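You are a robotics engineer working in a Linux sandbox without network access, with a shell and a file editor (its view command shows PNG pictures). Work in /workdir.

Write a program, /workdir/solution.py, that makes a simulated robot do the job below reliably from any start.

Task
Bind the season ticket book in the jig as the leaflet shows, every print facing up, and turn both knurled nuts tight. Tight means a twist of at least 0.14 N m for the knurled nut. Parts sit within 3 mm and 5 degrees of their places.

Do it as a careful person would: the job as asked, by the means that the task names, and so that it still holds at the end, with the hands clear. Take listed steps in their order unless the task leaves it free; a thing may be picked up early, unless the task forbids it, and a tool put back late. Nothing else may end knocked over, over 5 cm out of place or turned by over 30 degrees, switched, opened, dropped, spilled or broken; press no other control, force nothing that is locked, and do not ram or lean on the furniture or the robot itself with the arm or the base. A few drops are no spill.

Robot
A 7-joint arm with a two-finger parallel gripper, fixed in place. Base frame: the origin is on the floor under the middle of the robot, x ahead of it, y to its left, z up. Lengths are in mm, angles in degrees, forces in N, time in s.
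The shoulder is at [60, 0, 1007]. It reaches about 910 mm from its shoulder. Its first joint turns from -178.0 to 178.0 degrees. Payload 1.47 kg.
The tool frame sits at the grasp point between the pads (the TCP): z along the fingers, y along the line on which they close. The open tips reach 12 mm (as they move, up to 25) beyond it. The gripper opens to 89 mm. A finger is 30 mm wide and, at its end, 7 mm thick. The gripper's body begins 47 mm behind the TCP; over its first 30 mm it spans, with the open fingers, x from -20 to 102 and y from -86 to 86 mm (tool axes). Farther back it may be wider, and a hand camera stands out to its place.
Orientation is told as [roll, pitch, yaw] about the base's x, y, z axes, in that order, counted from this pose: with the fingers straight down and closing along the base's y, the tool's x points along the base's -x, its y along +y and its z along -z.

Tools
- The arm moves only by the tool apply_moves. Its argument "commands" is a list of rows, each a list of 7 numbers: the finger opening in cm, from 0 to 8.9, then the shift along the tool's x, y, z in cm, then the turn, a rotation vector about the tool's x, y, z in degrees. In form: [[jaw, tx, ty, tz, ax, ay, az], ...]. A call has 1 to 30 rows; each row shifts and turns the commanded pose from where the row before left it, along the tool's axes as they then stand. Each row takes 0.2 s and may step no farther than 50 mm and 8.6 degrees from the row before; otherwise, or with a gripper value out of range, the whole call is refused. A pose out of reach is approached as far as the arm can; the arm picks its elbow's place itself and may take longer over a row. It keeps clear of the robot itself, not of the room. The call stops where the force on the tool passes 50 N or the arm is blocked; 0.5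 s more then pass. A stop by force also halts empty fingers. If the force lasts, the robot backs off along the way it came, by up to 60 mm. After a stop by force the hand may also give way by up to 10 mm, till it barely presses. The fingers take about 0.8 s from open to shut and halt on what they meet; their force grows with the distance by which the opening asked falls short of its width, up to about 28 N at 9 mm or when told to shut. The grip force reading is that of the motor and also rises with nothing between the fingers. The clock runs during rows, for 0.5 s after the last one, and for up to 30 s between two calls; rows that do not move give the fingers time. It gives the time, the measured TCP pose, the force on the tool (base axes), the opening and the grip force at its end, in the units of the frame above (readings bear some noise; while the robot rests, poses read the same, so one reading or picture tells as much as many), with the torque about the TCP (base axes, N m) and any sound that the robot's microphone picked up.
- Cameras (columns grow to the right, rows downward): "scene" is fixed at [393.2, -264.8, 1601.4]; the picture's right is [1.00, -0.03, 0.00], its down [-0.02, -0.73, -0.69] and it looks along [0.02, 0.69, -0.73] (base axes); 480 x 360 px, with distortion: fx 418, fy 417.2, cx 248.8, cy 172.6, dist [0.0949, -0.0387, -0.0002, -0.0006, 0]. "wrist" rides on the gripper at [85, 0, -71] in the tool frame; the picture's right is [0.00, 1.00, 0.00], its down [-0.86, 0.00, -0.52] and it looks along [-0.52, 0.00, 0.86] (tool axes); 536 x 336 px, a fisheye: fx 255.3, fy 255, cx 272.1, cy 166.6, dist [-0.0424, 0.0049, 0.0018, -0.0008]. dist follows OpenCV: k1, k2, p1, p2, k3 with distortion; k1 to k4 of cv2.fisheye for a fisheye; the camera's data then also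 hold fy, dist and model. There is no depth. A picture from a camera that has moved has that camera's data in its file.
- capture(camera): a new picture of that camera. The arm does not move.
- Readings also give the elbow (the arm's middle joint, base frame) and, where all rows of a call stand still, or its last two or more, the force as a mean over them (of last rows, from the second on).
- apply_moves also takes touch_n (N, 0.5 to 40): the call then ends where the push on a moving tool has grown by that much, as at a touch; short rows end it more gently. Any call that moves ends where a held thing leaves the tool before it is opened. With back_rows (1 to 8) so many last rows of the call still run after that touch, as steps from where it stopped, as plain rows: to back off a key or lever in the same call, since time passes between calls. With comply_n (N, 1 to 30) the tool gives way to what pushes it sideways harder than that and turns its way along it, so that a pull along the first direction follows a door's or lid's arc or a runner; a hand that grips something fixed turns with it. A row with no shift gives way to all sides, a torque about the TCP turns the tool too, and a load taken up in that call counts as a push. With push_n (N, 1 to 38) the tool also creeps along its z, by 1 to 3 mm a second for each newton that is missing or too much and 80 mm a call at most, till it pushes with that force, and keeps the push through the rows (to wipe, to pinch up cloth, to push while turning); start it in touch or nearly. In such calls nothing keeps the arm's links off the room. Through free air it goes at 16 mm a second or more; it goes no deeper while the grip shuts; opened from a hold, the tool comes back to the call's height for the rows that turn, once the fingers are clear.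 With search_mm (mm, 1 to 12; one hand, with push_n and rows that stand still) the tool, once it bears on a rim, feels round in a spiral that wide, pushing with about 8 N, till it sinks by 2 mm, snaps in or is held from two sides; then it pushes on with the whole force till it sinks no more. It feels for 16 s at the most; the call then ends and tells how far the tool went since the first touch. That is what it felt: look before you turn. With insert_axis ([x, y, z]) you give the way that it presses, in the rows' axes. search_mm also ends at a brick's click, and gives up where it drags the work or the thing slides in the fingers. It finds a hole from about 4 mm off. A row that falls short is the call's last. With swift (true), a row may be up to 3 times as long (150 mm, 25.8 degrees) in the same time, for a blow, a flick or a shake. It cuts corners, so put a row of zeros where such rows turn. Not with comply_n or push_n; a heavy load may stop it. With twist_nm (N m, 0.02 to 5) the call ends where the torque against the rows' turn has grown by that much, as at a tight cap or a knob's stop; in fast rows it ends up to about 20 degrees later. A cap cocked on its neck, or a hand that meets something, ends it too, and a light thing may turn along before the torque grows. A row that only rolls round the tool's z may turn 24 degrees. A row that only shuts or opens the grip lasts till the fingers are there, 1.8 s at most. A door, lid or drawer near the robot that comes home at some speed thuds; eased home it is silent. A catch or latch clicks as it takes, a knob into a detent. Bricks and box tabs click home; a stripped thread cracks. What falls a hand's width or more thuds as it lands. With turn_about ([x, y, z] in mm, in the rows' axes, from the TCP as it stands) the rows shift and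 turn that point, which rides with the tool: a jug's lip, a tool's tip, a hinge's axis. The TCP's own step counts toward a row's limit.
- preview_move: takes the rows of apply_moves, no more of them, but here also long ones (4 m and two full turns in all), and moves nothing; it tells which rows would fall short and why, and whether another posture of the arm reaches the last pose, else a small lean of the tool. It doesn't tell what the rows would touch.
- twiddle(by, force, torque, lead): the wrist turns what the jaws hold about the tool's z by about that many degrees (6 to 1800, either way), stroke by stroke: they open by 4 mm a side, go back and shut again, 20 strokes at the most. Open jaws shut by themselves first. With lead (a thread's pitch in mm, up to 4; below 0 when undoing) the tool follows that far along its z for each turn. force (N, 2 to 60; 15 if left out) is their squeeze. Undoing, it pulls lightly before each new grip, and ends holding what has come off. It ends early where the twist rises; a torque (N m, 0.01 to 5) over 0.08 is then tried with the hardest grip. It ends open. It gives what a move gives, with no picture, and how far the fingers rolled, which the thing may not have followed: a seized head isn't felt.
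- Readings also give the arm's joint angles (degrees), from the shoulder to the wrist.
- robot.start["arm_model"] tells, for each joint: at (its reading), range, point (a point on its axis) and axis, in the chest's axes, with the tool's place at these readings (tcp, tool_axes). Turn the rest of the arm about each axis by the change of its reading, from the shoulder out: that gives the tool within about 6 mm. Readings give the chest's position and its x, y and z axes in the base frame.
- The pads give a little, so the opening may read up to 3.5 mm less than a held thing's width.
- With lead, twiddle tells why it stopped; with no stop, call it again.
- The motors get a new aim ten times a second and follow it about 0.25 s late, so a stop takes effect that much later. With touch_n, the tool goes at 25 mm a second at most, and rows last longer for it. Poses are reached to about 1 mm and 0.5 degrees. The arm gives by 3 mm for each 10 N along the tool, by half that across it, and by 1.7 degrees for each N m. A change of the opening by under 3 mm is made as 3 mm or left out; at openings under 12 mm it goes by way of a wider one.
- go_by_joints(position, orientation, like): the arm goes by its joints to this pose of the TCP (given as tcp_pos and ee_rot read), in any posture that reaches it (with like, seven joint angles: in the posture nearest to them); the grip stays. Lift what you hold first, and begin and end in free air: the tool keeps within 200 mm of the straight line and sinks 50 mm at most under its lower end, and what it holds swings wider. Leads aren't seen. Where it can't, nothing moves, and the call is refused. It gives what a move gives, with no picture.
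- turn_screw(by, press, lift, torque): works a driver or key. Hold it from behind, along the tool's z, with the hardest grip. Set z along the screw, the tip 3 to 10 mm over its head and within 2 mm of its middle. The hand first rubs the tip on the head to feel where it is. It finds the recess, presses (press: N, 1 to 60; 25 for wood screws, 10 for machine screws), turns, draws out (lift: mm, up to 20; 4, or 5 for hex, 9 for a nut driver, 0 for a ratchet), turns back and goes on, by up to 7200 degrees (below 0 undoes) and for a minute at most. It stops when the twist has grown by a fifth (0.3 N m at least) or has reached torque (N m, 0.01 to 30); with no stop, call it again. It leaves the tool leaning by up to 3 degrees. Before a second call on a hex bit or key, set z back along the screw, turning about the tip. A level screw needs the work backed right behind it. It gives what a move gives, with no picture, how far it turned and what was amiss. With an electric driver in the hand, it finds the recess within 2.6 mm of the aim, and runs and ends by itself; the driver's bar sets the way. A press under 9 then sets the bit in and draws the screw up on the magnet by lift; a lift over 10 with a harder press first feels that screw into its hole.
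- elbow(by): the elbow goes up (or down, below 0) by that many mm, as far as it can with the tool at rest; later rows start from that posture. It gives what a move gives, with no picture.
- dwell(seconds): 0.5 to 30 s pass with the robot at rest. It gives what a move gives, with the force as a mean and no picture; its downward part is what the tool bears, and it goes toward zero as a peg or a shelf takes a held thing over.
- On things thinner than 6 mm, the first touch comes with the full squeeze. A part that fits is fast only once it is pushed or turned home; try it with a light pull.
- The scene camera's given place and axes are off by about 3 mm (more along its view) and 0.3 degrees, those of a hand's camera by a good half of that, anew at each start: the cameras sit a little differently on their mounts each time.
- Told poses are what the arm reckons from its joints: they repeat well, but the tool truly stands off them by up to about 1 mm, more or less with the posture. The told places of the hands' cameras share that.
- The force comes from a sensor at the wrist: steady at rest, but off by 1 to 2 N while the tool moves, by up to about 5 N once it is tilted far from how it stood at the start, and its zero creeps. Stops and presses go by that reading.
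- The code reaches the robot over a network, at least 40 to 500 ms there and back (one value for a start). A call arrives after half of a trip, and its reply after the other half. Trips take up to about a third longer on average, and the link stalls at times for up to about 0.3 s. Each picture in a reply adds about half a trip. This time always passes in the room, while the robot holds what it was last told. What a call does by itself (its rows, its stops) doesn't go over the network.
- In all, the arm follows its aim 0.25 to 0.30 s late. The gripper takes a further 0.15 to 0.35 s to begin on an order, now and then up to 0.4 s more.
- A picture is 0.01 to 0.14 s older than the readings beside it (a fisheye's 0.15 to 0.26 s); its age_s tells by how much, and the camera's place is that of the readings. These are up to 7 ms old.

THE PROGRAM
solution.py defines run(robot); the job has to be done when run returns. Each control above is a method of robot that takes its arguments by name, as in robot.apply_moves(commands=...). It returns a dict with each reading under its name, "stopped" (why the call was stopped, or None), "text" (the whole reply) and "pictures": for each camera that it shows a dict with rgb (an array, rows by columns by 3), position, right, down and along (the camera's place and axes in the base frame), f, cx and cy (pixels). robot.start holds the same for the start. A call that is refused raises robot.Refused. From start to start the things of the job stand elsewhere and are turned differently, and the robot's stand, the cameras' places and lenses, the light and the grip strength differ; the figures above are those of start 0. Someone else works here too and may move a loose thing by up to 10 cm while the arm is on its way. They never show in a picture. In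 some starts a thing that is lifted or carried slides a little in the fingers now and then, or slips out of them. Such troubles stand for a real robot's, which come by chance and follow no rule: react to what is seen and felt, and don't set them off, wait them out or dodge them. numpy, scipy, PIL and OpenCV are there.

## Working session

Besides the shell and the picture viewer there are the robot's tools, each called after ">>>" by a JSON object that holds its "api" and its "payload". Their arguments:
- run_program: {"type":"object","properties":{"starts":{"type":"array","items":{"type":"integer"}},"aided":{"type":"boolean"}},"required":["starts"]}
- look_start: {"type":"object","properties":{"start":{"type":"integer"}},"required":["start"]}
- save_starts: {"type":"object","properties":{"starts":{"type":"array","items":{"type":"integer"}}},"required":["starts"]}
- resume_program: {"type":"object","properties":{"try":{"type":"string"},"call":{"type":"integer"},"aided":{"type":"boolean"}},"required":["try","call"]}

Start 0 reads:
time_s: 0.0
tcp_pos: [109.7, 448.5, 991.0]
ee_rot: [0.2, -0.2, 0.3]
wrist_force: [0.0, 0.0, 0.0]
moment: [0.0, 0.0, 0.0]
grip_width: 88.8
gripper_force: 0.0
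joint angles: [80.3, -4.5, 3.3, 118.0, 0.1, 66.3, -96.7]
elbow: [62.1, 29.0, 1303.0]
chest position: [-0.0, 0.0, 1006.9]
chest axes: [[1.0, 0.0002, 0.0], [-0.0002, 1.0, 0.0], [0.0, 0.0, 1.0]]
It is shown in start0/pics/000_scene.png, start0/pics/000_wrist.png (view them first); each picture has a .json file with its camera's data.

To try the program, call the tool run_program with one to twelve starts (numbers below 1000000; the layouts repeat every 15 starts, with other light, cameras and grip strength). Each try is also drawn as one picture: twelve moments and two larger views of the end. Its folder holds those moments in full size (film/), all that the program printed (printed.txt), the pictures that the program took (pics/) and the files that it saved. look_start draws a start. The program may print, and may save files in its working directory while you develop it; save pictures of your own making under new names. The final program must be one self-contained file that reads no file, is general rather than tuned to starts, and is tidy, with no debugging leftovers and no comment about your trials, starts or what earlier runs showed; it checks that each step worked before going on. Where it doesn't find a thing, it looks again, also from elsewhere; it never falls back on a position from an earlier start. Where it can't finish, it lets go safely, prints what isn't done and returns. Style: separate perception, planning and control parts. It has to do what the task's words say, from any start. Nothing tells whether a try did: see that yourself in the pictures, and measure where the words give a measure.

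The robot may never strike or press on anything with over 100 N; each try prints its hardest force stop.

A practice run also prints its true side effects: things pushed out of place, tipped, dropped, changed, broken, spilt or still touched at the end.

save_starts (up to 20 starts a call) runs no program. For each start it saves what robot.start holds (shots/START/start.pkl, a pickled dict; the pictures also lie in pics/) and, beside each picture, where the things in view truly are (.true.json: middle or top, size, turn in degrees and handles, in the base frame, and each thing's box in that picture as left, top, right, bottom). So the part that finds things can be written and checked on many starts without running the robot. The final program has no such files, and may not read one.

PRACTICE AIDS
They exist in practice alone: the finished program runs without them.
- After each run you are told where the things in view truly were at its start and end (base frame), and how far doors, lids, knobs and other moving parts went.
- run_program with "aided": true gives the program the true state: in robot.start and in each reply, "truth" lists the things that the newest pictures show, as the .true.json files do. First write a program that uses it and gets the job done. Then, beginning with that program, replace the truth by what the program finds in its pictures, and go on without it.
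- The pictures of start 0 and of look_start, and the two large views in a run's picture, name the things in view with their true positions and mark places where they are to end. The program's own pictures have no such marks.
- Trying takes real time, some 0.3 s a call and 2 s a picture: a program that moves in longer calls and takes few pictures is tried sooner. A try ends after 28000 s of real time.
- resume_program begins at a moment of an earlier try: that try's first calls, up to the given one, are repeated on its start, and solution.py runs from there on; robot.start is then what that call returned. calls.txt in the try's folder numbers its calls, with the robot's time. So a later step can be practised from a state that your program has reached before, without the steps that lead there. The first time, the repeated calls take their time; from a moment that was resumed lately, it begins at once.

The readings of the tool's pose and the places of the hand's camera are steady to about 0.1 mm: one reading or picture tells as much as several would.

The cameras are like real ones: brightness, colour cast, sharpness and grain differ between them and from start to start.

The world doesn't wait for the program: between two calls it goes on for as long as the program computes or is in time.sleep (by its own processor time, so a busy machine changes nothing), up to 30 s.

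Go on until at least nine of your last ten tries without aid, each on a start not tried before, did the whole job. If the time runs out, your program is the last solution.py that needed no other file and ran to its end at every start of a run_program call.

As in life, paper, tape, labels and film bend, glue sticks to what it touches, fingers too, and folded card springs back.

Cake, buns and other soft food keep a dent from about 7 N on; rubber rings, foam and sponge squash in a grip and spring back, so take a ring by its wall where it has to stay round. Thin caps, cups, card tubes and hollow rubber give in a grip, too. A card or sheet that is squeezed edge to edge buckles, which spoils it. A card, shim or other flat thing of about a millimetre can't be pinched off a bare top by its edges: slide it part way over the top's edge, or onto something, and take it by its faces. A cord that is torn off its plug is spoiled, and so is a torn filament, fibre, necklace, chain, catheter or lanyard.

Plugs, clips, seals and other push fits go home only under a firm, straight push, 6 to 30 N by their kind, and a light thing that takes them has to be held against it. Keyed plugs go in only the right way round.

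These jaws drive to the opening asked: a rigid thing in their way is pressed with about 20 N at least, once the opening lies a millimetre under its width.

```bash
cd /workdir; ls -laR . | head -50; cat start0/pics/*.json; nproc; free -g; python3 -c "import numpy, scipy, cv2, sys; print(numpy.__version__, scipy.__version__, cv2.__version__, sys.version)"
```

```text
.:
total 16
drwxr-xr-x  4 agent agent 4096 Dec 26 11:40 .
drwxr-xr-x 22 root  root  4096 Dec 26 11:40 ..
drwxr-xr-x  2 agent agent 4096 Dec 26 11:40 pics
drwxr-xr-x  3 agent agent 4096 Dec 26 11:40 start0

./pics:
total 8
drwxr-xr-x 2 agent agent 4096 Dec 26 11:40 .
drwxr-xr-x 4 agent agent 4096 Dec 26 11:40 ..

./start0:
total 12
drwxr-xr-x 3 agent agent 4096 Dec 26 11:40 .
drwxr-xr-x 4 agent agent 4096 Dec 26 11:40 ..
drwxr-xr-x 2 agent agent 4096 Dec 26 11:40 pics

./start0/pics:
total 580
drwxr-xr-x 2 agent agent   4096 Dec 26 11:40 .
drwxr-xr-x 3 agent agent   4096 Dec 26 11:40 ..
-rw-r--r-- 1 agent agent    277 Jan  1  1970 000_scene.json
-rw-r--r-- 1 agent agent 295162 Jan  1  1970 000_scene.png
-rw-r--r-- 1 agent agent    269 Jan  1  1970 000_wrist.json
-rw-r--r-- 1 agent agent 277362 Jan  1  1970 000_wrist.png
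{"position": [393.2, -264.8, 1601.4], "right": [0.9995, -0.0304, 0.0], "down": [-0.0221, -0.7274, -0.6859], "along": [0.0208, 0.6856, -0.7277], "f": 418.0, "cx": 248.8, "cy": 172.6, "fy": 417.2, "dist": [0.0949, -0.0387, -0.0002, -0.0006, 0], "model": "radial", "age_s": 0.041}{"position": [24.9, 447.7, 1062.2], "right": [-0.0051, 1.0, 0.0031], "down": [0.8542, 0.0027, 0.5201], "along": [0.5201, 0.0054, -0.8541], "f": 255.3, "cx": 272.1, "cy": 166.6, "fy": 255.0, "dist": [-0.0424, 0.0049, 0.0018, -0.0008], "model": "fisheye", "age_s": 0.259}2
               total        used        free      shared  buff/cache   available
Mem:               3           0           3           0           0           3
Swap:              0           0           0
2.3.5 1.16.1 4.12.0 3.13.15 (main, Aug  5 2026, 12:25:43) [GCC 15.3.0]
```

View /workdir/start0/pics/000_scene.png

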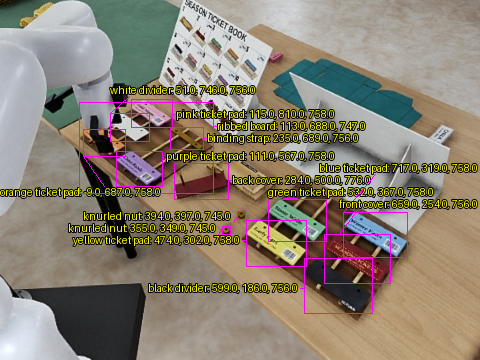

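View /workdir/start0/pics/000_wrist.png

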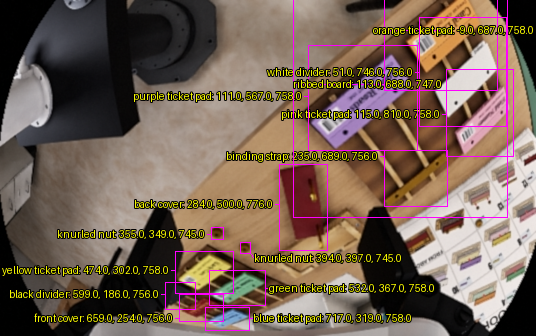

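>>> {"api": "save_starts", "payload": {"starts": [0,1,2,3,4,5,6,7,8,9,10,11,12,13,14]}}

```text
shots/0: start.pkl, pics/000_scene.true.json, pics/000_wrist.true.json
shots/1: start.pkl, pics/000_scene.true.json, pics/000_wrist.true.json
shots/2: start.pkl, pics/000_scene.true.json, pics/000_wrist.true.json
shots/3: start.pkl, pics/000_scene.true.json, pics/000_wrist.true.json
shots/4: start.pkl, pics/000_scene.true.json, pics/000_wrist.true.json
shots/5: start.pkl, pics/000_scene.true.json, pics/000_wrist.true.json
shots/6: start.pkl, pics/000_scene.true.json, pics/000_wrist.true.json
shots/7: start.pkl, pics/000_scene.true.json, pics/000_wrist.true.json
shots/8: start.pkl, pics/000_scene.true.json, pics/000_wrist.true.json
shots/9: start.pkl, pics/000_scene.true.json, pics/000_wrist.true.json
shots/10: start.pkl, pics/000_scene.true.json, pics/000_wrist.true.json
shots/11: start.pkl, pics/000_scene.true.json, pics/000_wrist.true.json
shots/12: start.pkl, pics/000_scene.true.json, pics/000_wrist.true.json
shots/13: start.pkl, pics/000_scene.true.json, pics/000_wrist.true.json
shots/14: start.pkl, pics/000_scene.true.json, pics/000_wrist.true.json
```

>>> {"api": "look_start", "payload": {"start": 1}}

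```text
time_s: 0.0
tcp_pos: [484.8, -0.0, 1048.6]
ee_rot: [-0.1, -0.1, -0.1]
wrist_force: [0.0, 0.0, 0.0]
moment: [0.0, 0.0, 0.0]
grip_width: 88.9
gripper_force: 0.1
joint angles: [86.1, -38.8, -64.6, 112.6, -34.7, 87.0, -150.4]
elbow: [95.9, -169.0, 1248.8]
chest position: [-0.2, -0.0, 1007.1]
chest axes: [[1.0, 0.0002, 0.0], [-0.0002, 1.0, 0.0], [0.0, 0.0, 1.0]]
pictures: runs/002_start1/pics/000_scene.png, runs/002_start1/pics/000_wrist.png
```

```bash
cd /workdir; ls -R shots/0 runs; cat shots/0/pics/000_scene.true.json; echo; python3 -c "
import pickle
d=pickle.load(open('shots/0/start.pkl','rb'))
for k,v in d.items():
    if k=='pictures':
        for c,p in v.items(): print(c,{a:(b if a!='rgb' else b.shape) for a,b in p.items()})
    else: print(k,':',v)
"
```

```text
runs:
002_start1

runs/002_start1:
pics

runs/002_start1/pics:
000_scene.json
000_scene.png
000_wrist.json
000_wrist.png

shots/0:
pics
start.pkl

shots/0/pics:
000_scene.json
000_scene.png
000_scene.true.json
000_wrist.json
000_wrist.png
000_wrist.true.json
{"time_s": 0.0, "things": [{"name": "back cover", "centre": [284.0, 500.0, 776.0], "size": [140.0, 52.0, 60.0], "yaw": 13.0, "tilt": 5, "foot_top_z": [740.0, 812.0], "box": [174, 163, 228, 199]}, {"name": "green ticket pad", "centre": [532.0, 367.0, 758.0], "size": [140.0, 52.0, 6.0], "yaw": -42.0, "tilt": 0, "foot_top_z": [755.0, 761.0], "box": [268, 199, 326, 241]}, {"name": "orange ticket pad", "centre": [-9.0, 687.0, 758.0], "size": [140.0, 52.0, 6.0], "yaw": -45.0, "tilt": 0, "foot_top_z": [755.0, 761.0], "box": [83, 129, 125, 156]}, {"name": "blue ticket pad", "centre": [717.0, 319.0, 758.0], "size": [140.0, 52.0, 6.0], "yaw": -42.0, "tilt": 0, "foot_top_z": [755.0, 761.0], "box": [343, 212, 407, 257]}, {"name": "black divider", "centre":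 [599.0, 186.0, 756.0], "size": [140.0, 59.0, 2.0], "yaw": -42.0, "tilt": 0, "foot_top_z": [755.0, 757.0], "box": [304, 258, 372, 313]}, {"name": "pink ticket pad", "centre": [115.0, 810.0, 758.0], "size": [140.0, 52.0, 6.0], "yaw": -45.0, "tilt": 0, "foot_top_z": [755.0, 761.0], "box": [131, 99, 172, 127]}, {"name": "yellow ticket pad", "centre": [474.0, 302.0, 758.0], "size": [140.0, 52.0, 6.0], "yaw": -42.0, "tilt": 0, "foot_top_z": [755.0, 761.0], "box": [246, 220, 306, 266]}, {"name": "purple ticket pad", "centre": [111.0, 567.0, 758.0], "size": [140.0, 52.0, 6.0], "yaw": -45.0, "tilt": 0, "foot_top_z": [755.0, 761.0], "box": [116, 151, 162, 186]}, {"name": "white divider", "centre": [51.0, 746.0, 756.0], "size": [140.0, 59.0, 2.0], "yaw": -45.0, "tilt": 0, "foot_top_z": [755.0, 757.0], "box": [110, 113, 149, 141]}, {"name": "front cover", "centre": [659.0, 254.0, 756.0], "size": [140.0, 52.0, 3.0], "yaw": -42.0, "tilt": 0, "foot_top_z": [755.0, 758.0], "box": [324, 234, 390, 283]}, {"name": "binding strap", "centre": [235.0, 689.0, 756.0], "size": [132.0, 18.0, 3.0], "yaw": -45.0, "tilt": 0, "foot_top_z": [755.0, 758.0], "box": [170, 127, 203, 149]}, {"name": "knurled nut", "centre": [355.0, 349.0, 745.0], "size": [20.0, 20.0, 11.0], "yaw": 116.0, "tilt": 0, "foot_top_z": [740.0, 751.0], "box": [222, 226, 230, 234]}, {"name": "knurled nut", "centre": [394.0, 397.0, 745.0], "size": [20.0, 20.0, 11.0], "yaw": -77.0, "tilt": 0, "foot_top_z": [740.0, 751.0], "box": [237, 211, 245, 219]}, {"name": "ribbed board", "centre": [113.0, 688.0, 747.0], "size": [320.0, 250.0, 15.0], "yaw": -45.0, "tilt": 0, "foot_top_z": [740.0, 755.0], "box": [79, 102, 213, 193]}]}
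stopped : None
text : time_s: 0.0
tcp_pos: [109.7, 448.5, 991.0]
ee_rot: [0.2, -0.2, 0.3]
wrist_force: [0.0, 0.0, 0.0]
moment: [0.0, 0.0, 0.0]
grip_width: 88.8
gripper_force: 0.0
joint angles: [80.3, -4.5, 3.3, 118.0, 0.1, 66.3, -96.7]
elbow: [62.1, 29.0, 1303.0]
chest position: [-0.0, 0.0, 1006.9]
chest axes: [[1.0, 0.0002, 0.0], [-0.0002, 1.0, 0.0], [0.0, 0.0, 1.0]]
time_s : 0.0
tcp_pos : [109.7, 448.5, 991.0]
ee_rot : [0.2, -0.2, 0.3]
wrist_force : [0.0, 0.0, 0.0]
moment : [0.0, 0.0, 0.0]
grip_width : 88.8
gripper_force : 0.0
joint angles : [80.3, -4.5, 3.3, 118.0, 0.1, 66.3, -96.7]
elbow : [62.1, 29.0, 1303.0]
chest position : [-0.0, 0.0, 1006.9]
chest axes : [[1.0, 0.0002, 0.0], [-0.0002, 1.0, 0.0], [0.0, 0.0, 1.0]]
scene {'position': array([ 393.2, -264.8, 1601.4]), 'right': array([ 0.9995, -0.0304,  0.    ]), 'down': array([-0.0221, -0.7274, -0.6859]), 'along': array([ 0.0208,  0.6856, -0.7277]), 'f': 418.0, 'cx': 248.8, 'cy': 172.6, 'fy': 417.2, 'dist': array([ 0.0949, -0.0387, -0.0002, -0.0006,  0.    ]), 'model': 'radial', 'age_s': 0.041, 'rgb': (360, 480, 3)}
wrist {'position': array([  24.9,  447.7, 1062.2]), 'right': array([-0.0051,  1.    ,  0.0031]), 'down': array([0.8542, 0.0027, 0.5201]), 'along': array([ 0.5201,  0.0054, -0.8541]), 'f': 255.3, 'cx': 272.1, 'cy': 166.6, 'fy': 255.0, 'dist': array([-0.0424,  0.0049,  0.0018, -0.0008]), 'model': 'fisheye', 'age_s': 0.259, 'rgb': (336, 536, 3)}
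arm_model : {'at': [80.33, -4.48, 3.35, 117.99, 0.07, 66.3, -96.68], 'range': [[-175.0, 175.0], [-116.0, 118.0], [-175.0, 175.0], [-3.0, 181.0], [-175.0, 175.0], [-95.0, 178.0], [-175.0, 175.0]], 'point': [[60.0, 0.0, 0.0], [60.0, 0.0, 0.0], [56.2, -22.5, 292.1], [61.9, 29.5, 296.2], [100.3, 372.3, 230.6], [100.3, 372.3, 230.6], [109.1, 448.1, 133.8]], 'axis': [[0.0, 0.0, 1.0], [-0.9858, 0.168, 0.0], [-0.0131, -0.077, 0.9969], [-0.9939, 0.1104, -0.0046], [0.103, 0.9111, -0.3991], [-0.9938, 0.1109, -0.0034], [0.0037, 0.0027, -1.0]], 'slides': [False, False, False, False, False, False, False], 'tcp': [109.6, 448.5, -16.0], 'tool_axes': [[-1.0, -0.0055, -0.0037], [-0.0055, 1.0, 0.0026], [0.0037, 0.0027, -1.0]]}
```

View /workdir/runs/002_start1/pics/000_scene.png

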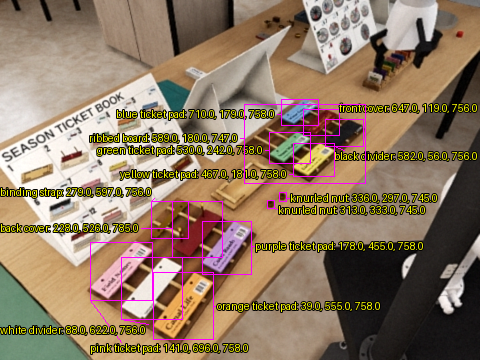

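View /workdir/runs/002_start1/pics/000_wrist.png

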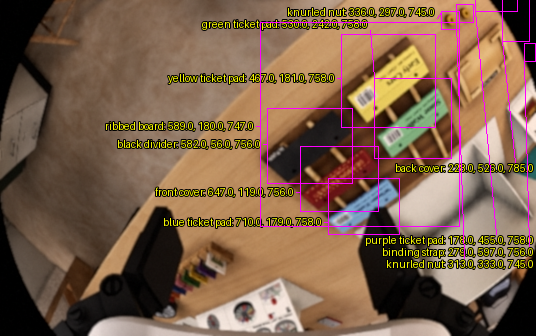

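```bash
cd /workdir; mkdir -p v; python3 -c "
import cv2, numpy as np
for s in range(15):
    a=cv2.imread(f'shots/{s}/pics/000_scene.png'); b=cv2.imread(f'shots/{s}/pics/000_wrist.png')
    cv2.imwrite(f'v/s{s}.png',cv2.resize(a,None,fx=3,fy=3,interpolation=cv2.INTER_CUBIC))
    cv2.imwrite(f'v/w{s}.png',cv2.resize(b,None,fx=3,fy=3,interpolation=cv2.INTER_CUBIC))
ims=[cv2.imread(f'shots/{s}/pics/000_scene.png') for s in range(15)]
ims=[cv2.resize(i,(480,360)) for i in ims]+[np.zeros((360,480,3),np.uint8)]
cv2.imwrite('v/all_s.png',np.vstack([np.hstack(ims[i*4:i*4+4]) for i in range(4)]))
ims=[cv2.imread(f'shots/{s}/pics/000_wrist.png') for s in range(15)]
ims=[cv2.resize(i,(536,336)) for i in ims]+[np.zeros((336,536,3),np.uint8)]
cv2.imwrite('v/all_w.png',np.vstack([np.hstack(ims[i*4:i*4+4]) for i in range(4)]))
"
python3 - <<'E'
import json,pickle
for s in range(15):
    d=pickle.load(open(f'/workdir/shots/{s}/start.pkl','rb'))
    T={}
    for c in ('scene','wrist'):
        for t in json.load(open(f'/workdir/shots/{s}/pics/000_{c}.true.json'))['things']:
            T[(t['name'],tuple(t['centre']))]=t
    print('START',s,d['tcp_pos'],d['ee_rot'],d['pictures']['scene']['position'],d['pictures']['scene']['f'],d['pictures']['scene']['rgb'].shape,d['pictures']['wrist']['f'],d['pictures']['wrist']['rgb'].shape, d['chest position'])
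    for k in sorted(T): t=T[k]; print('   ',t['name'],t['centre'],t['size'],t['yaw'],t['tilt'],t['foot_top_z'], {a:b for a,b in t.items() if a not in ('name','centre','size','yaw','tilt','foot_top_z','box')})
E
```

```text
START 0 [109.7, 448.5, 991.0] [0.2, -0.2, 0.3] [ 393.2 -264.8 1601.4] 418.0 (360, 480, 3) 255.3 (336, 536, 3) [-0.0, 0.0, 1006.9]
    back cover [284.0, 500.0, 776.0] [140.0, 52.0, 60.0] 13.0 5 [740.0, 812.0] {}
    binding strap [235.0, 689.0, 756.0] [132.0, 18.0, 3.0] -45.0 0 [755.0, 758.0] {}
    black divider [599.0, 186.0, 756.0] [140.0, 59.0, 2.0] -42.0 0 [755.0, 757.0] {}
    blue ticket pad [717.0, 319.0, 758.0] [140.0, 52.0, 6.0] -42.0 0 [755.0, 761.0] {}
    front cover [659.0, 254.0, 756.0] [140.0, 52.0, 3.0] -42.0 0 [755.0, 758.0] {}
    green ticket pad [532.0, 367.0, 758.0] [140.0, 52.0, 6.0] -42.0 0 [755.0, 761.0] {}
    knurled nut [355.0, 349.0, 745.0] [20.0, 20.0, 11.0] 116.0 0 [740.0, 751.0] {}
    knurled nut [394.0, 397.0, 745.0] [20.0, 20.0, 11.0] -77.0 0 [740.0, 751.0] {}
    orange ticket pad [-9.0, 687.0, 758.0] [140.0, 52.0, 6.0] -45.0 0 [755.0, 761.0] {}
    pink ticket pad [115.0, 810.0, 758.0] [140.0, 52.0, 6.0] -45.0 0 [755.0, 761.0] {}
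    purple ticket pad [111.0, 567.0, 758.0] [140.0, 52.0, 6.0] -45.0 0 [755.0, 761.0] {}
    ribbed board [113.0, 688.0, 747.0] [320.0, 250.0, 15.0] -45.0 0 [740.0, 755.0] {}
    white divider [51.0, 746.0, 756.0] [140.0, 59.0, 2.0] -45.0 0 [755.0, 757.0] {}
    yellow ticket pad [474.0, 302.0, 758.0] [140.0, 52.0, 6.0] -42.0 0 [755.0, 761.0] {}
START 1 [484.8, -0.0, 1048.6] [-0.1, -0.1, -0.1] [-402.2  464.9 1556.7] 400.9 (360, 480, 3) 255.3 (336, 536, 3) [-0.2, -0.0, 1007.1]
    back cover [228.0, 526.0, 785.0] [140.0, 52.0, 60.0] -36.0 0 [755.0, 814.0] {}
    binding strap [279.0, 597.0, 756.0] [132.0, 18.0, 3.0] -36.0 0 [755.0, 758.0] {}
    black divider [582.0, 56.0, 756.0] [140.0, 59.0, 2.0] -46.0 0 [755.0, 757.0] {}
    blue ticket pad [710.0, 179.0, 758.0] [140.0, 52.0, 6.0] -46.0 0 [755.0, 761.0] {}
    front cover [647.0, 119.0, 756.0] [140.0, 52.0, 3.0] -46.0 0 [755.0, 758.0] {}
    green ticket pad [530.0, 242.0, 758.0] [140.0, 52.0, 6.0] -46.0 0 [755.0, 761.0] {}
    knurled nut [313.0, 333.0, 745.0] [20.0, 20.0, 11.0] -130.0 0 [740.0, 751.0] {}
    knurled nut [336.0, 297.0, 745.0] [20.0, 20.0, 11.0] 147.0 0 [740.0, 751.0] {}
    orange ticket pad [39.0, 555.0, 758.0] [140.0, 52.0, 6.0] -36.0 0 [755.0, 761.0] {}
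    pink ticket pad [141.0, 696.0, 758.0] [140.0, 52.0, 6.0] -36.0 0 [755.0, 761.0] {}
    purple ticket pad [178.0, 455.0, 758.0] [140.0, 52.0, 6.0] -36.0 0 [755.0, 761.0] {}
    ribbed board [589.0, 180.0, 747.0] [320.0, 250.0, 15.0] -46.0 0 [740.0, 755.0] {}
    white divider [88.0, 622.0, 756.0] [140.0, 59.0, 2.0] -36.0 0 [755.0, 757.0] {}
    yellow ticket pad [467.0, 181.0, 758.0] [140.0, 52.0, 6.0] -46.0 0 [755.0, 761.0] {}
START 2 [419.2, 196.5, 1045.3] [-0.1, -0.1, 0.0] [ -38.1  716.9 1414.3] 439.4 (360, 480, 3) 255.3 (336, 536, 3) [0.0, -0.1, 1007.0]
    back cover [533.0, 446.0, 782.0] [140.0, 52.0, 60.0] 93.0 10 [740.0, 824.0] {}
    binding strap [633.0, 219.0, 756.0] [132.0, 18.0, 3.0] -88.0 0 [755.0, 758.0] {}
    black divider [419.0, -397.0, 756.0] [140.0, 59.0, 2.0] -84.0 0 [755.0, 757.0] {}
    blue ticket pad [596.0, -380.0, 758.0] [140.0, 52.0, 6.0] -84.0 0 [755.0, 761.0] {}
    front cover [509.0, -389.0, 756.0] [140.0, 52.0, 3.0] -84.0 0 [755.0, 758.0] {}
    green ticket pad [493.0, -219.0, 758.0] [140.0, 52.0, 6.0] -84.0 0 [755.0, 761.0] {}
    knurled nut [355.0, 162.0, 745.0] [20.0, 20.0, 11.0] 4.0 0 [740.0, 751.0] {}
    knurled nut [720.0, 18.0, 745.0] [20.0, 20.0, 11.0] 125.0 0 [740.0, 751.0] {}
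    orange ticket pad [453.0, 382.0, 758.0] [140.0, 52.0, 6.0] -88.0 0 [755.0, 761.0] {}
    pink ticket pad [627.0, 389.0, 758.0] [140.0, 52.0, 6.0] -88.0 0 [755.0, 761.0] {}
    purple ticket pad [459.0, 212.0, 758.0] [140.0, 52.0, 6.0] -88.0 0 [755.0, 761.0] {}
    ribbed board [543.0, 301.0, 747.0] [320.0, 250.0, 15.0] -88.0 0 [740.0, 755.0] {}
    ticket book leaflet [798.0, 259.0, 873.0] [420.0, 193.0, 265.0] -89.0 0 [740.0, 1005.0] {}
    white divider [536.0, 386.0, 762.0] [140.0, 59.0, 2.0] -88.0 10 [748.0, 775.0] {}
    yellow ticket pad [406.0, -228.0, 758.0] [140.0, 52.0, 6.0] -84.0 0 [755.0, 761.0] {}
START 3 [123.2, 342.3, 1041.4] [0.0, -0.1, 0.0] [ 528.5 -448.3 1538.5] 394.6 (360, 480, 3) 255.3 (336, 536, 3) [0.1, -0.1, 1006.9]
    back cover [468.0, 432.0, 770.0] [140.0, 52.0, 60.0] -42.0 0 [740.0, 799.0] {}
    binding strap [255.0, 598.0, 756.0] [132.0, 18.0, 3.0] -46.0 0 [755.0, 758.0] {}
    black divider [574.0, 5.0, 756.0] [140.0, 59.0, 2.0] -42.0 0 [755.0, 757.0] {}
    blue ticket pad [693.0, 136.0, 758.0] [140.0, 52.0, 6.0] -42.0 0 [755.0, 761.0] {}
    front cover [634.0, 72.0, 756.0] [140.0, 52.0, 3.0] -42.0 0 [755.0, 758.0] {}
    green ticket pad [508.0, 186.0, 758.0] [140.0, 52.0, 6.0] -42.0 0 [755.0, 761.0] {}
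    knurled nut [335.0, 269.0, 745.0] [20.0, 20.0, 11.0] -37.0 0 [740.0, 751.0] {}
    knurled nut [390.0, 285.0, 745.0] [20.0, 20.0, 11.0] -97.0 0 [740.0, 751.0] {}
    orange ticket pad [12.0, 600.0, 758.0] [140.0, 52.0, 6.0] -46.0 0 [755.0, 761.0] {}
    pink ticket pad [137.0, 720.0, 758.0] [140.0, 52.0, 6.0] -46.0 0 [755.0, 761.0] {}
    purple ticket pad [130.0, 477.0, 758.0] [140.0, 52.0, 6.0] -46.0 0 [755.0, 761.0] {}
    ribbed board [133.0, 599.0, 747.0] [320.0, 250.0, 15.0] -46.0 0 [740.0, 755.0] {}
    white divider [72.0, 658.0, 756.0] [140.0, 59.0, 2.0] -46.0 0 [755.0, 757.0] {}
    yellow ticket pad [450.0, 122.0, 758.0] [140.0, 52.0, 6.0] -42.0 0 [755.0, 761.0] {}
START 4 [458.8, 22.1, 1026.3] [0.0, 0.0, 0.1] [-346.   543.4 1612.9] 389.6 (360, 480, 3) 255.3 (336, 536, 3) [0.1, -0.1, 1007.0]
    back cover [210.0, 616.0, 785.0] [140.0, 52.0, 60.0] -61.0 0 [755.0, 814.0] {}
    binding strap [286.0, 658.0, 756.0] [132.0, 18.0, 3.0] -61.0 0 [755.0, 758.0] {}
    black divider [593.0, 140.0, 756.0] [140.0, 59.0, 2.0] -45.0 0 [755.0, 757.0] {}
    blue ticket pad [717.0, 266.0, 758.0] [140.0, 52.0, 6.0] -45.0 0 [755.0, 761.0] {}
    front cover [656.0, 204.0, 756.0] [140.0, 52.0, 3.0] -45.0 0 [755.0, 758.0] {}
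    green ticket pad [535.0, 324.0, 758.0] [140.0, 52.0, 6.0] -45.0 0 [755.0, 761.0] {}
    knurled nut [292.0, 467.0, 745.0] [20.0, 20.0, 11.0] 155.0 0 [740.0, 751.0] {}
    knurled nut [333.0, 515.0, 745.0] [20.0, 20.0, 11.0] 107.0 0 [740.0, 751.0] {}
    orange ticket pad [51.0, 722.0, 758.0] [140.0, 52.0, 6.0] -61.0 0 [755.0, 761.0] {}
    pink ticket pad [203.0, 807.0, 758.0] [140.0, 52.0, 6.0] -61.0 0 [755.0, 761.0] {}
    purple ticket pad [134.0, 573.0, 758.0] [140.0, 52.0, 6.0] -61.0 0 [755.0, 761.0] {}
    ribbed board [596.0, 264.0, 747.0] [320.0, 250.0, 15.0] -45.0 0 [740.0, 755.0] {}
    white divider [124.0, 762.0, 756.0] [140.0, 59.0, 2.0] -61.0 0 [755.0, 757.0] {}
    yellow ticket pad [474.0, 262.0, 758.0] [140.0, 52.0, 6.0] -45.0 0 [755.0, 761.0] {}
START 5 [364.7, 389.9, 1087.0] [0.0, 0.0, 0.1] [ 673.9 -548.6 1801.5] 493.4 (360, 480, 3) 255.3 (336, 536, 3) [0.1, 0.2, 1006.9]
    back cover [225.0, 527.0, 785.0] [140.0, 52.0, 60.0] -74.0 0 [755.0, 814.0] {}
    binding strap [286.0, 595.0, 756.0] [132.0, 18.0, 3.0] -57.0 0 [755.0, 758.0] {}
    black divider [611.0, 88.0, 756.0] [140.0, 59.0, 2.0] -45.0 0 [755.0, 757.0] {}
    blue ticket pad [737.0, 214.0, 758.0] [140.0, 52.0, 6.0] -45.0 0 [755.0, 761.0] {}
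    front cover [675.0, 152.0, 756.0] [140.0, 52.0, 3.0] -45.0 0 [755.0, 758.0] {}
    green ticket pad [555.0, 272.0, 758.0] [140.0, 52.0, 6.0] -45.0 0 [755.0, 761.0] {}
    knurled nut [417.0, 178.0, 745.0] [20.0, 20.0, 11.0] 68.0 0 [740.0, 751.0] {}
    knurled nut [486.0, 505.0, 745.0] [20.0, 20.0, 11.0] -112.0 0 [740.0, 751.0] {}
    orange ticket pad [48.0, 645.0, 758.0] [140.0, 52.0, 6.0] -57.0 0 [755.0, 761.0] {}
    pink ticket pad [195.0, 738.0, 758.0] [140.0, 52.0, 6.0] -57.0 0 [755.0, 761.0] {}
    purple ticket pad [140.0, 501.0, 758.0] [140.0, 52.0, 6.0] -57.0 0 [755.0, 761.0] {}
    white divider [118.0, 690.0, 756.0] [140.0, 59.0, 2.0] -57.0 0 [755.0, 757.0] {}
    yellow ticket pad [494.0, 211.0, 758.0] [140.0, 52.0, 6.0] -45.0 0 [755.0, 761.0] {}
START 6 [454.7, -86.8, 1030.3] [0.0, 0.0, 0.0] [ 677.8 -336.6 1511.9] 377.2 (360, 480, 3) 255.3 (336, 536, 3) [0.0, 0.0, 1007.0]
    back cover [354.0, 434.0, 780.0] [140.0, 52.0, 60.0] 51.0 9 [740.0, 821.0] {}
    binding strap [278.0, 677.0, 756.0] [132.0, 18.0, 3.0] -42.0 0 [755.0, 758.0] {}
    black divider [593.0, 91.0, 756.0] [140.0, 59.0, 2.0] -50.0 0 [755.0, 757.0] {}
    blue ticket pad [728.0, 206.0, 758.0] [140.0, 52.0, 6.0] -50.0 0 [755.0, 761.0] {}
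    front cover [662.0, 150.0, 756.0] [140.0, 52.0, 3.0] -50.0 0 [755.0, 758.0] {}
    green ticket pad [552.0, 279.0, 758.0] [140.0, 52.0, 6.0] -50.0 0 [755.0, 761.0] {}
    knurled nut [376.0, 349.0, 745.0] [20.0, 20.0, 11.0] 50.0 0 [740.0, 751.0] {}
    knurled nut [477.0, 509.0, 745.0] [20.0, 20.0, 11.0] 167.0 0 [740.0, 751.0] {}
    orange ticket pad [35.0, 664.0, 758.0] [140.0, 52.0, 6.0] -42.0 0 [755.0, 761.0] {}
    pink ticket pad [153.0, 792.0, 758.0] [140.0, 52.0, 6.0] -42.0 0 [755.0, 761.0] {}
    purple ticket pad [161.0, 549.0, 758.0] [140.0, 52.0, 6.0] -42.0 0 [755.0, 761.0] {}
    ribbed board [607.0, 215.0, 747.0] [320.0, 250.0, 15.0] -50.0 0 [740.0, 755.0] {}
    white divider [92.0, 725.0, 756.0] [140.0, 59.0, 2.0] -42.0 0 [755.0, 757.0] {}
    yellow ticket pad [485.0, 223.0, 758.0] [140.0, 52.0, 6.0] -50.0 0 [755.0, 761.0] {}
START 7 [442.3, 197.5, 1005.5] [0.1, 0.1, 0.0] [-322.1  781.9 1510.4] 359.2 (360, 480, 3) 255.3 (336, 536, 3) [-0.0, 0.0, 1007.0]
    back cover [356.0, 306.0, 770.0] [140.0, 52.0, 60.0] -63.0 0 [740.0, 799.0] {}
    binding strap [295.0, 573.0, 756.0] [132.0, 18.0, 3.0] -50.0 0 [755.0, 758.0] {}
    black divider [547.0, 6.0, 756.0] [140.0, 59.0, 2.0] -49.0 0 [755.0, 757.0] {}
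    blue ticket pad [680.0, 123.0, 758.0] [140.0, 52.0, 6.0] -49.0 0 [755.0, 761.0] {}
    box leaflet [715.0, 397.0, 873.0] [420.0, 193.0, 265.0] 135.0 0 [740.0, 1005.0] {}
    front cover [615.0, 66.0, 756.0] [140.0, 52.0, 3.0] -49.0 0 [755.0, 758.0] {}
    green ticket pad [503.0, 193.0, 758.0] [140.0, 52.0, 6.0] -49.0 0 [755.0, 761.0] {}
    knurled nut [94.0, 417.0, 745.0] [20.0, 20.0, 11.0] 19.0 0 [740.0, 751.0] {}
    knurled nut [443.0, 504.0, 745.0] [20.0, 20.0, 11.0] 66.0 0 [740.0, 751.0] {}
    orange ticket pad [52.0, 592.0, 758.0] [140.0, 52.0, 6.0] -50.0 0 [755.0, 761.0] {}
    pink ticket pad [186.0, 703.0, 758.0] [140.0, 52.0, 6.0] -50.0 0 [755.0, 761.0] {}
    purple ticket pad [161.0, 461.0, 758.0] [140.0, 52.0, 6.0] -50.0 0 [755.0, 761.0] {}
    ribbed board [559.0, 130.0, 747.0] [320.0, 250.0, 15.0] -49.0 0 [740.0, 755.0] {}
    white divider [116.0, 645.0, 756.0] [140.0, 59.0, 2.0] -50.0 0 [755.0, 757.0] {}
    yellow ticket pad [437.0, 136.0, 758.0] [140.0, 52.0, 6.0] -49.0 0 [755.0, 761.0] {}
START 8 [298.5, 338.5, 1060.8] [0.0, 0.0, 0.1] [-320.7  876.6 1467. ] 353.0 (360, 480, 3) 255.3 (336, 536, 3) [0.1, -0.0, 1007.1]
    back cover [230.0, 616.0, 785.0] [140.0, 52.0, 60.0] -49.0 0 [755.0, 814.0] {}
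    binding strap [295.0, 674.0, 756.0] [132.0, 18.0, 3.0] -49.0 0 [755.0, 758.0] {}
    black divider [557.0, 141.0, 756.0] [140.0, 59.0, 2.0] -60.0 0 [755.0, 757.0] {}
    blue ticket pad [710.0, 231.0, 758.0] [140.0, 52.0, 6.0] -60.0 0 [755.0, 761.0] {}
    front cover [635.0, 187.0, 756.0] [140.0, 52.0, 3.0] -60.0 0 [755.0, 758.0] {}
    green ticket pad [549.0, 334.0, 758.0] [140.0, 52.0, 6.0] -60.0 0 [755.0, 761.0] {}
    knurled nut [343.0, 441.0, 745.0] [20.0, 20.0, 11.0] 178.0 0 [740.0, 751.0] {}
    knurled nut [527.0, 542.0, 745.0] [20.0, 20.0, 11.0] -162.0 0 [740.0, 751.0] {}
    orange ticket pad [52.0, 686.0, 758.0] [140.0, 52.0, 6.0] -49.0 0 [755.0, 761.0] {}
    pink ticket pad [183.0, 801.0, 758.0] [140.0, 52.0, 6.0] -49.0 0 [755.0, 761.0] {}
    purple ticket pad [165.0, 559.0, 758.0] [140.0, 52.0, 6.0] -49.0 0 [755.0, 761.0] {}
    ribbed board [592.0, 260.0, 747.0] [320.0, 250.0, 15.0] -60.0 0 [740.0, 755.0] {}
    white divider [115.0, 742.0, 756.0] [140.0, 59.0, 2.0] -49.0 0 [755.0, 757.0] {}
    yellow ticket pad [474.0, 290.0, 758.0] [140.0, 52.0, 6.0] -60.0 0 [755.0, 761.0] {}
START 9 [421.5, 328.1, 1022.1] [0.1, 0.0, 0.0] [-471.4  609.1 1458.7] 406.0 (360, 480, 3) 255.3 (336, 536, 3) [0.1, -0.3, 1007.0]
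    back cover [213.0, 580.0, 785.0] [140.0, 52.0, 60.0] -41.0 0 [755.0, 814.0] {}
    binding strap [270.0, 646.0, 756.0] [132.0, 18.0, 3.0] -41.0 0 [755.0, 758.0] {}
    black divider [611.0, 102.0, 756.0] [140.0, 59.0, 2.0] -41.0 0 [755.0, 757.0] {}
    blue ticket pad [728.0, 235.0, 758.0] [140.0, 52.0, 6.0] -41.0 0 [755.0, 761.0] {}
    box leaflet [715.0, 468.0, 873.0] [420.0, 193.0, 265.0] 135.0 0 [740.0, 1005.0] {}
    front cover [671.0, 170.0, 756.0] [140.0, 52.0, 3.0] -41.0 0 [755.0, 758.0] {}
    green ticket pad [543.0, 283.0, 758.0] [140.0, 52.0, 6.0] -41.0 0 [755.0, 761.0] {}
    knurled nut [253.0, 410.0, 745.0] [20.0, 20.0, 11.0] -69.0 0 [740.0, 751.0] {}
    knurled nut [422.0, 345.0, 745.0] [20.0, 20.0, 11.0] -30.0 0 [740.0, 751.0] {}
    orange ticket pad [28.0, 626.0, 758.0] [140.0, 52.0, 6.0] -41.0 0 [755.0, 761.0] {}
    pink ticket pad [142.0, 757.0, 758.0] [140.0, 52.0, 6.0] -41.0 0 [755.0, 761.0] {}
    purple ticket pad [156.0, 515.0, 758.0] [140.0, 52.0, 6.0] -41.0 0 [755.0, 761.0] {}
    ribbed board [607.0, 226.0, 747.0] [320.0, 250.0, 15.0] -41.0 0 [740.0, 755.0] {}
    white divider [82.0, 689.0, 756.0] [140.0, 59.0, 2.0] -41.0 0 [755.0, 757.0] {}
    yellow ticket pad [486.0, 217.0, 758.0] [140.0, 52.0, 6.0] -41.0 0 [755.0, 761.0] {}
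START 10 [283.6, 434.5, 1055.9] [0.0, 0.0, 0.0] [ 758.2 -416.3 1491. ] 376.8 (360, 480, 3) 255.3 (336, 536, 3) [-0.1, 0.0, 1006.9]
    back cover [397.0, 300.0, 770.0] [140.0, 52.0, 60.0] -42.0 0 [740.0, 799.0] {}
    binding strap [351.0, 643.0, 756.0] [132.0, 18.0, 3.0] -35.0 0 [755.0, 758.0] {}
    black divider [705.0, 41.0, 756.0] [140.0, 59.0, 2.0] -36.0 0 [755.0, 757.0] {}
    blue ticket pad [810.0, 184.0, 758.0] [140.0, 52.0, 6.0] -36.0 0 [755.0, 761.0] {}
    front cover [758.0, 114.0, 756.0] [140.0, 52.0, 3.0] -36.0 0 [755.0, 758.0] {}
    green ticket pad [622.0, 215.0, 758.0] [140.0, 52.0, 6.0] -36.0 0 [755.0, 761.0] {}
    knurled nut [363.0, 436.0, 745.0] [20.0, 20.0, 11.0] -18.0 0 [740.0, 751.0] {}
    knurled nut [619.0, 412.0, 745.0] [20.0, 20.0, 11.0] 165.0 0 [740.0, 751.0] {}
    orange ticket pad [112.0, 599.0, 758.0] [140.0, 52.0, 6.0] -35.0 0 [755.0, 761.0] {}
    pink ticket pad [212.0, 741.0, 758.0] [140.0, 52.0, 6.0] -35.0 0 [755.0, 761.0] {}
    purple ticket pad [251.0, 501.0, 758.0] [140.0, 52.0, 6.0] -35.0 0 [755.0, 761.0] {}
    ribbed board [232.0, 621.0, 747.0] [320.0, 250.0, 15.0] -35.0 0 [740.0, 755.0] {}
    ticket book leaflet [502.0, 753.0, 873.0] [420.0, 193.0, 265.0] -44.0 0 [740.0, 1005.0] {}
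    white divider [160.0, 667.0, 756.0] [140.0, 59.0, 2.0] -35.0 0 [755.0, 757.0] {}
    yellow ticket pad [570.0, 145.0, 758.0] [140.0, 52.0, 6.0] -36.0 0 [755.0, 761.0] {}
START 11 [467.1, 27.7, 1005.2] [0.0, 0.0, 0.0] [-274.5  509.4 1699.2] 371.2 (360, 480, 3) 255.3 (336, 536, 3) [0.1, 0.0, 1007.1]
    back cover [217.0, 558.0, 785.0] [140.0, 52.0, 60.0] -45.0 0 [755.0, 814.0] {}
    binding strap [279.0, 619.0, 756.0] [132.0, 18.0, 3.0] -45.0 0 [755.0, 758.0] {}
    black divider [514.0, 51.0, 756.0] [140.0, 59.0, 2.0] -59.0 0 [755.0, 757.0] {}
    blue ticket pad [667.0, 141.0, 758.0] [140.0, 52.0, 6.0] -59.0 0 [755.0, 761.0] {}
    front cover [592.0, 97.0, 756.0] [140.0, 52.0, 3.0] -59.0 0 [755.0, 758.0] {}
    green ticket pad [505.0, 243.0, 758.0] [140.0, 52.0, 6.0] -59.0 0 [755.0, 761.0] {}
    knurled nut [-9.0, 558.0, 745.0] [20.0, 20.0, 11.0] 20.0 0 [740.0, 751.0] {}
    knurled nut [344.0, 337.0, 745.0] [20.0, 20.0, 11.0] -82.0 0 [740.0, 751.0] {}
    orange ticket pad [36.0, 618.0, 758.0] [140.0, 52.0, 6.0] -45.0 0 [755.0, 761.0] {}
    pink ticket pad [159.0, 740.0, 758.0] [140.0, 52.0, 6.0] -45.0 0 [755.0, 761.0] {}
    purple ticket pad [155.0, 497.0, 758.0] [140.0, 52.0, 6.0] -45.0 0 [755.0, 761.0] {}
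    ribbed board [548.0, 170.0, 747.0] [320.0, 250.0, 15.0] -59.0 0 [740.0, 755.0] {}
    white divider [95.0, 677.0, 756.0] [140.0, 59.0, 2.0] -45.0 0 [755.0, 757.0] {}
    white slide [823.0, -88.0, 771.0] [3.0, 50.0, 50.0] -45.0 0 [746.0, 796.0] {}
    yellow ticket pad [430.0, 199.0, 758.0] [140.0, 52.0, 6.0] -59.0 0 [755.0, 761.0] {}
START 12 [179.0, 368.5, 1060.7] [0.0, 0.0, 0.0] [ 534.4 -262.4 1610.4] 386.8 (360, 480, 3) 255.3 (336, 536, 3) [0.0, 0.2, 1007.0]
    back cover [389.0, 415.0, 777.0] [140.0, 52.0, 60.0] 17.0 6 [740.0, 814.0] {}
    binding strap [348.0, 647.0, 756.0] [132.0, 18.0, 3.0] -46.0 0 [755.0, 758.0] {}
    black divider [631.0, 121.0, 756.0] [140.0, 59.0, 2.0] -46.0 0 [755.0, 757.0] {}
    blue ticket pad [758.0, 245.0, 758.0] [140.0, 52.0, 6.0] -46.0 0 [755.0, 761.0] {}
    front cover [696.0, 184.0, 756.0] [140.0, 52.0, 3.0] -46.0 0 [755.0, 758.0] {}
    green ticket pad [577.0, 305.0, 758.0] [140.0, 52.0, 6.0] -46.0 0 [755.0, 761.0] {}
    knurled nut [374.0, 348.0, 745.0] [20.0, 20.0, 11.0] -70.0 0 [740.0, 751.0] {}
    knurled nut [460.0, 562.0, 745.0] [20.0, 20.0, 11.0] 30.0 0 [740.0, 751.0] {}
    orange ticket pad [105.0, 648.0, 758.0] [140.0, 52.0, 6.0] -46.0 0 [755.0, 761.0] {}
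    pink ticket pad [230.0, 769.0, 758.0] [140.0, 52.0, 6.0] -46.0 0 [755.0, 761.0] {}
    purple ticket pad [223.0, 526.0, 758.0] [140.0, 52.0, 6.0] -46.0 0 [755.0, 761.0] {}
    ribbed board [227.0, 647.0, 747.0] [320.0, 250.0, 15.0] -46.0 0 [740.0, 755.0] {}
    white divider [165.0, 706.0, 756.0] [140.0, 59.0, 2.0] -46.0 0 [755.0, 757.0] {}
    yellow ticket pad [515.0, 245.0, 758.0] [140.0, 52.0, 6.0] -46.0 0 [755.0, 761.0] {}
START 13 [150.1, 475.0, 1054.7] [0.0, 0.0, 0.0] [ 439.7 -429.4 1540.1] 413.3 (360, 480, 3) 255.3 (336, 536, 3) [-0.1, -0.1, 1007.0]
    back cover [88.0, 513.0, 770.0] [140.0, 52.0, 60.0] -40.0 0 [740.0, 799.0] {}
    binding strap [298.0, 652.0, 756.0] [132.0, 18.0, 3.0] -45.0 0 [755.0, 758.0] {}
    black divider [583.0, 82.0, 756.0] [140.0, 59.0, 2.0] -50.0 0 [755.0, 757.0] {}
    blue ticket pad [719.0, 196.0, 758.0] [140.0, 52.0, 6.0] -50.0 0 [755.0, 761.0] {}
    front cover [652.0, 140.0, 756.0] [140.0, 52.0, 3.0] -50.0 0 [755.0, 758.0] {}
    green ticket pad [543.0, 271.0, 758.0] [140.0, 52.0, 6.0] -50.0 0 [755.0, 761.0] {}
    knurled nut [460.0, 108.0, 745.0] [20.0, 20.0, 11.0] 149.0 0 [740.0, 751.0] {}
    knurled nut [517.0, 410.0, 745.0] [20.0, 20.0, 11.0] 60.0 0 [740.0, 751.0] {}
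    orange ticket pad [55.0, 649.0, 758.0] [140.0, 52.0, 6.0] -45.0 0 [755.0, 761.0] {}
    pink ticket pad [178.0, 772.0, 758.0] [140.0, 52.0, 6.0] -45.0 0 [755.0, 761.0] {}
    purple ticket pad [175.0, 529.0, 758.0] [140.0, 52.0, 6.0] -45.0 0 [755.0, 761.0] {}
    ribbed board [177.0, 651.0, 747.0] [320.0, 250.0, 15.0] -45.0 0 [740.0, 755.0] {}
    white divider [114.0, 708.0, 756.0] [140.0, 59.0, 2.0] -45.0 0 [755.0, 757.0] {}
    yellow ticket pad [476.0, 215.0, 758.0] [140.0, 52.0, 6.0] -50.0 0 [755.0, 761.0] {}
START 14 [477.6, 208.8, 996.4] [0.0, 0.0, 0.0] [-344.   749.6 1519.1] 357.9 (360, 480, 3) 255.3 (336, 536, 3) [0.1, 0.0, 1007.0]
    back cover [317.0, 423.0, 770.0] [140.0, 52.0, 60.0] 95.0 0 [740.0, 799.0] {}
    binding strap [299.0, 669.0, 756.0] [132.0, 18.0, 3.0] -46.0 0 [755.0, 758.0] {}
    black divider [626.0, 155.0, 756.0] [140.0, 59.0, 2.0] -43.0 0 [755.0, 757.0] {}
    blue ticket pad [748.0, 284.0, 758.0] [140.0, 52.0, 6.0] -43.0 0 [755.0, 761.0] {}
    box leaflet [750.0, 503.0, 873.0] [420.0, 193.0, 265.0] 135.0 0 [740.0, 1005.0] {}
    front cover [688.0, 220.0, 756.0] [140.0, 52.0, 3.0] -43.0 0 [755.0, 758.0] {}
    green ticket pad [565.0, 337.0, 758.0] [140.0, 52.0, 6.0] -43.0 0 [755.0, 761.0] {}
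    knurled nut [368.0, 320.0, 745.0] [20.0, 20.0, 11.0] -22.0 0 [740.0, 751.0] {}
    knurled nut [406.0, 372.0, 745.0] [20.0, 20.0, 11.0] -153.0 0 [740.0, 751.0] {}
    orange ticket pad [56.0, 672.0, 758.0] [140.0, 52.0, 6.0] -46.0 0 [755.0, 761.0] {}
    pink ticket pad [182.0, 792.0, 758.0] [140.0, 52.0, 6.0] -46.0 0 [755.0, 761.0] {}
    purple ticket pad [174.0, 549.0, 758.0] [140.0, 52.0, 6.0] -46.0 0 [755.0, 761.0] {}
    ribbed board [627.0, 279.0, 747.0] [320.0, 250.0, 15.0] -43.0 0 [740.0, 755.0] {}
    white divider [116.0, 730.0, 756.0] [140.0, 59.0, 2.0] -46.0 0 [755.0, 757.0] {}
    yellow ticket pad [505.0, 274.0, 758.0] [140.0, 52.0, 6.0] -43.0 0 [755.0, 761.0] {}
```

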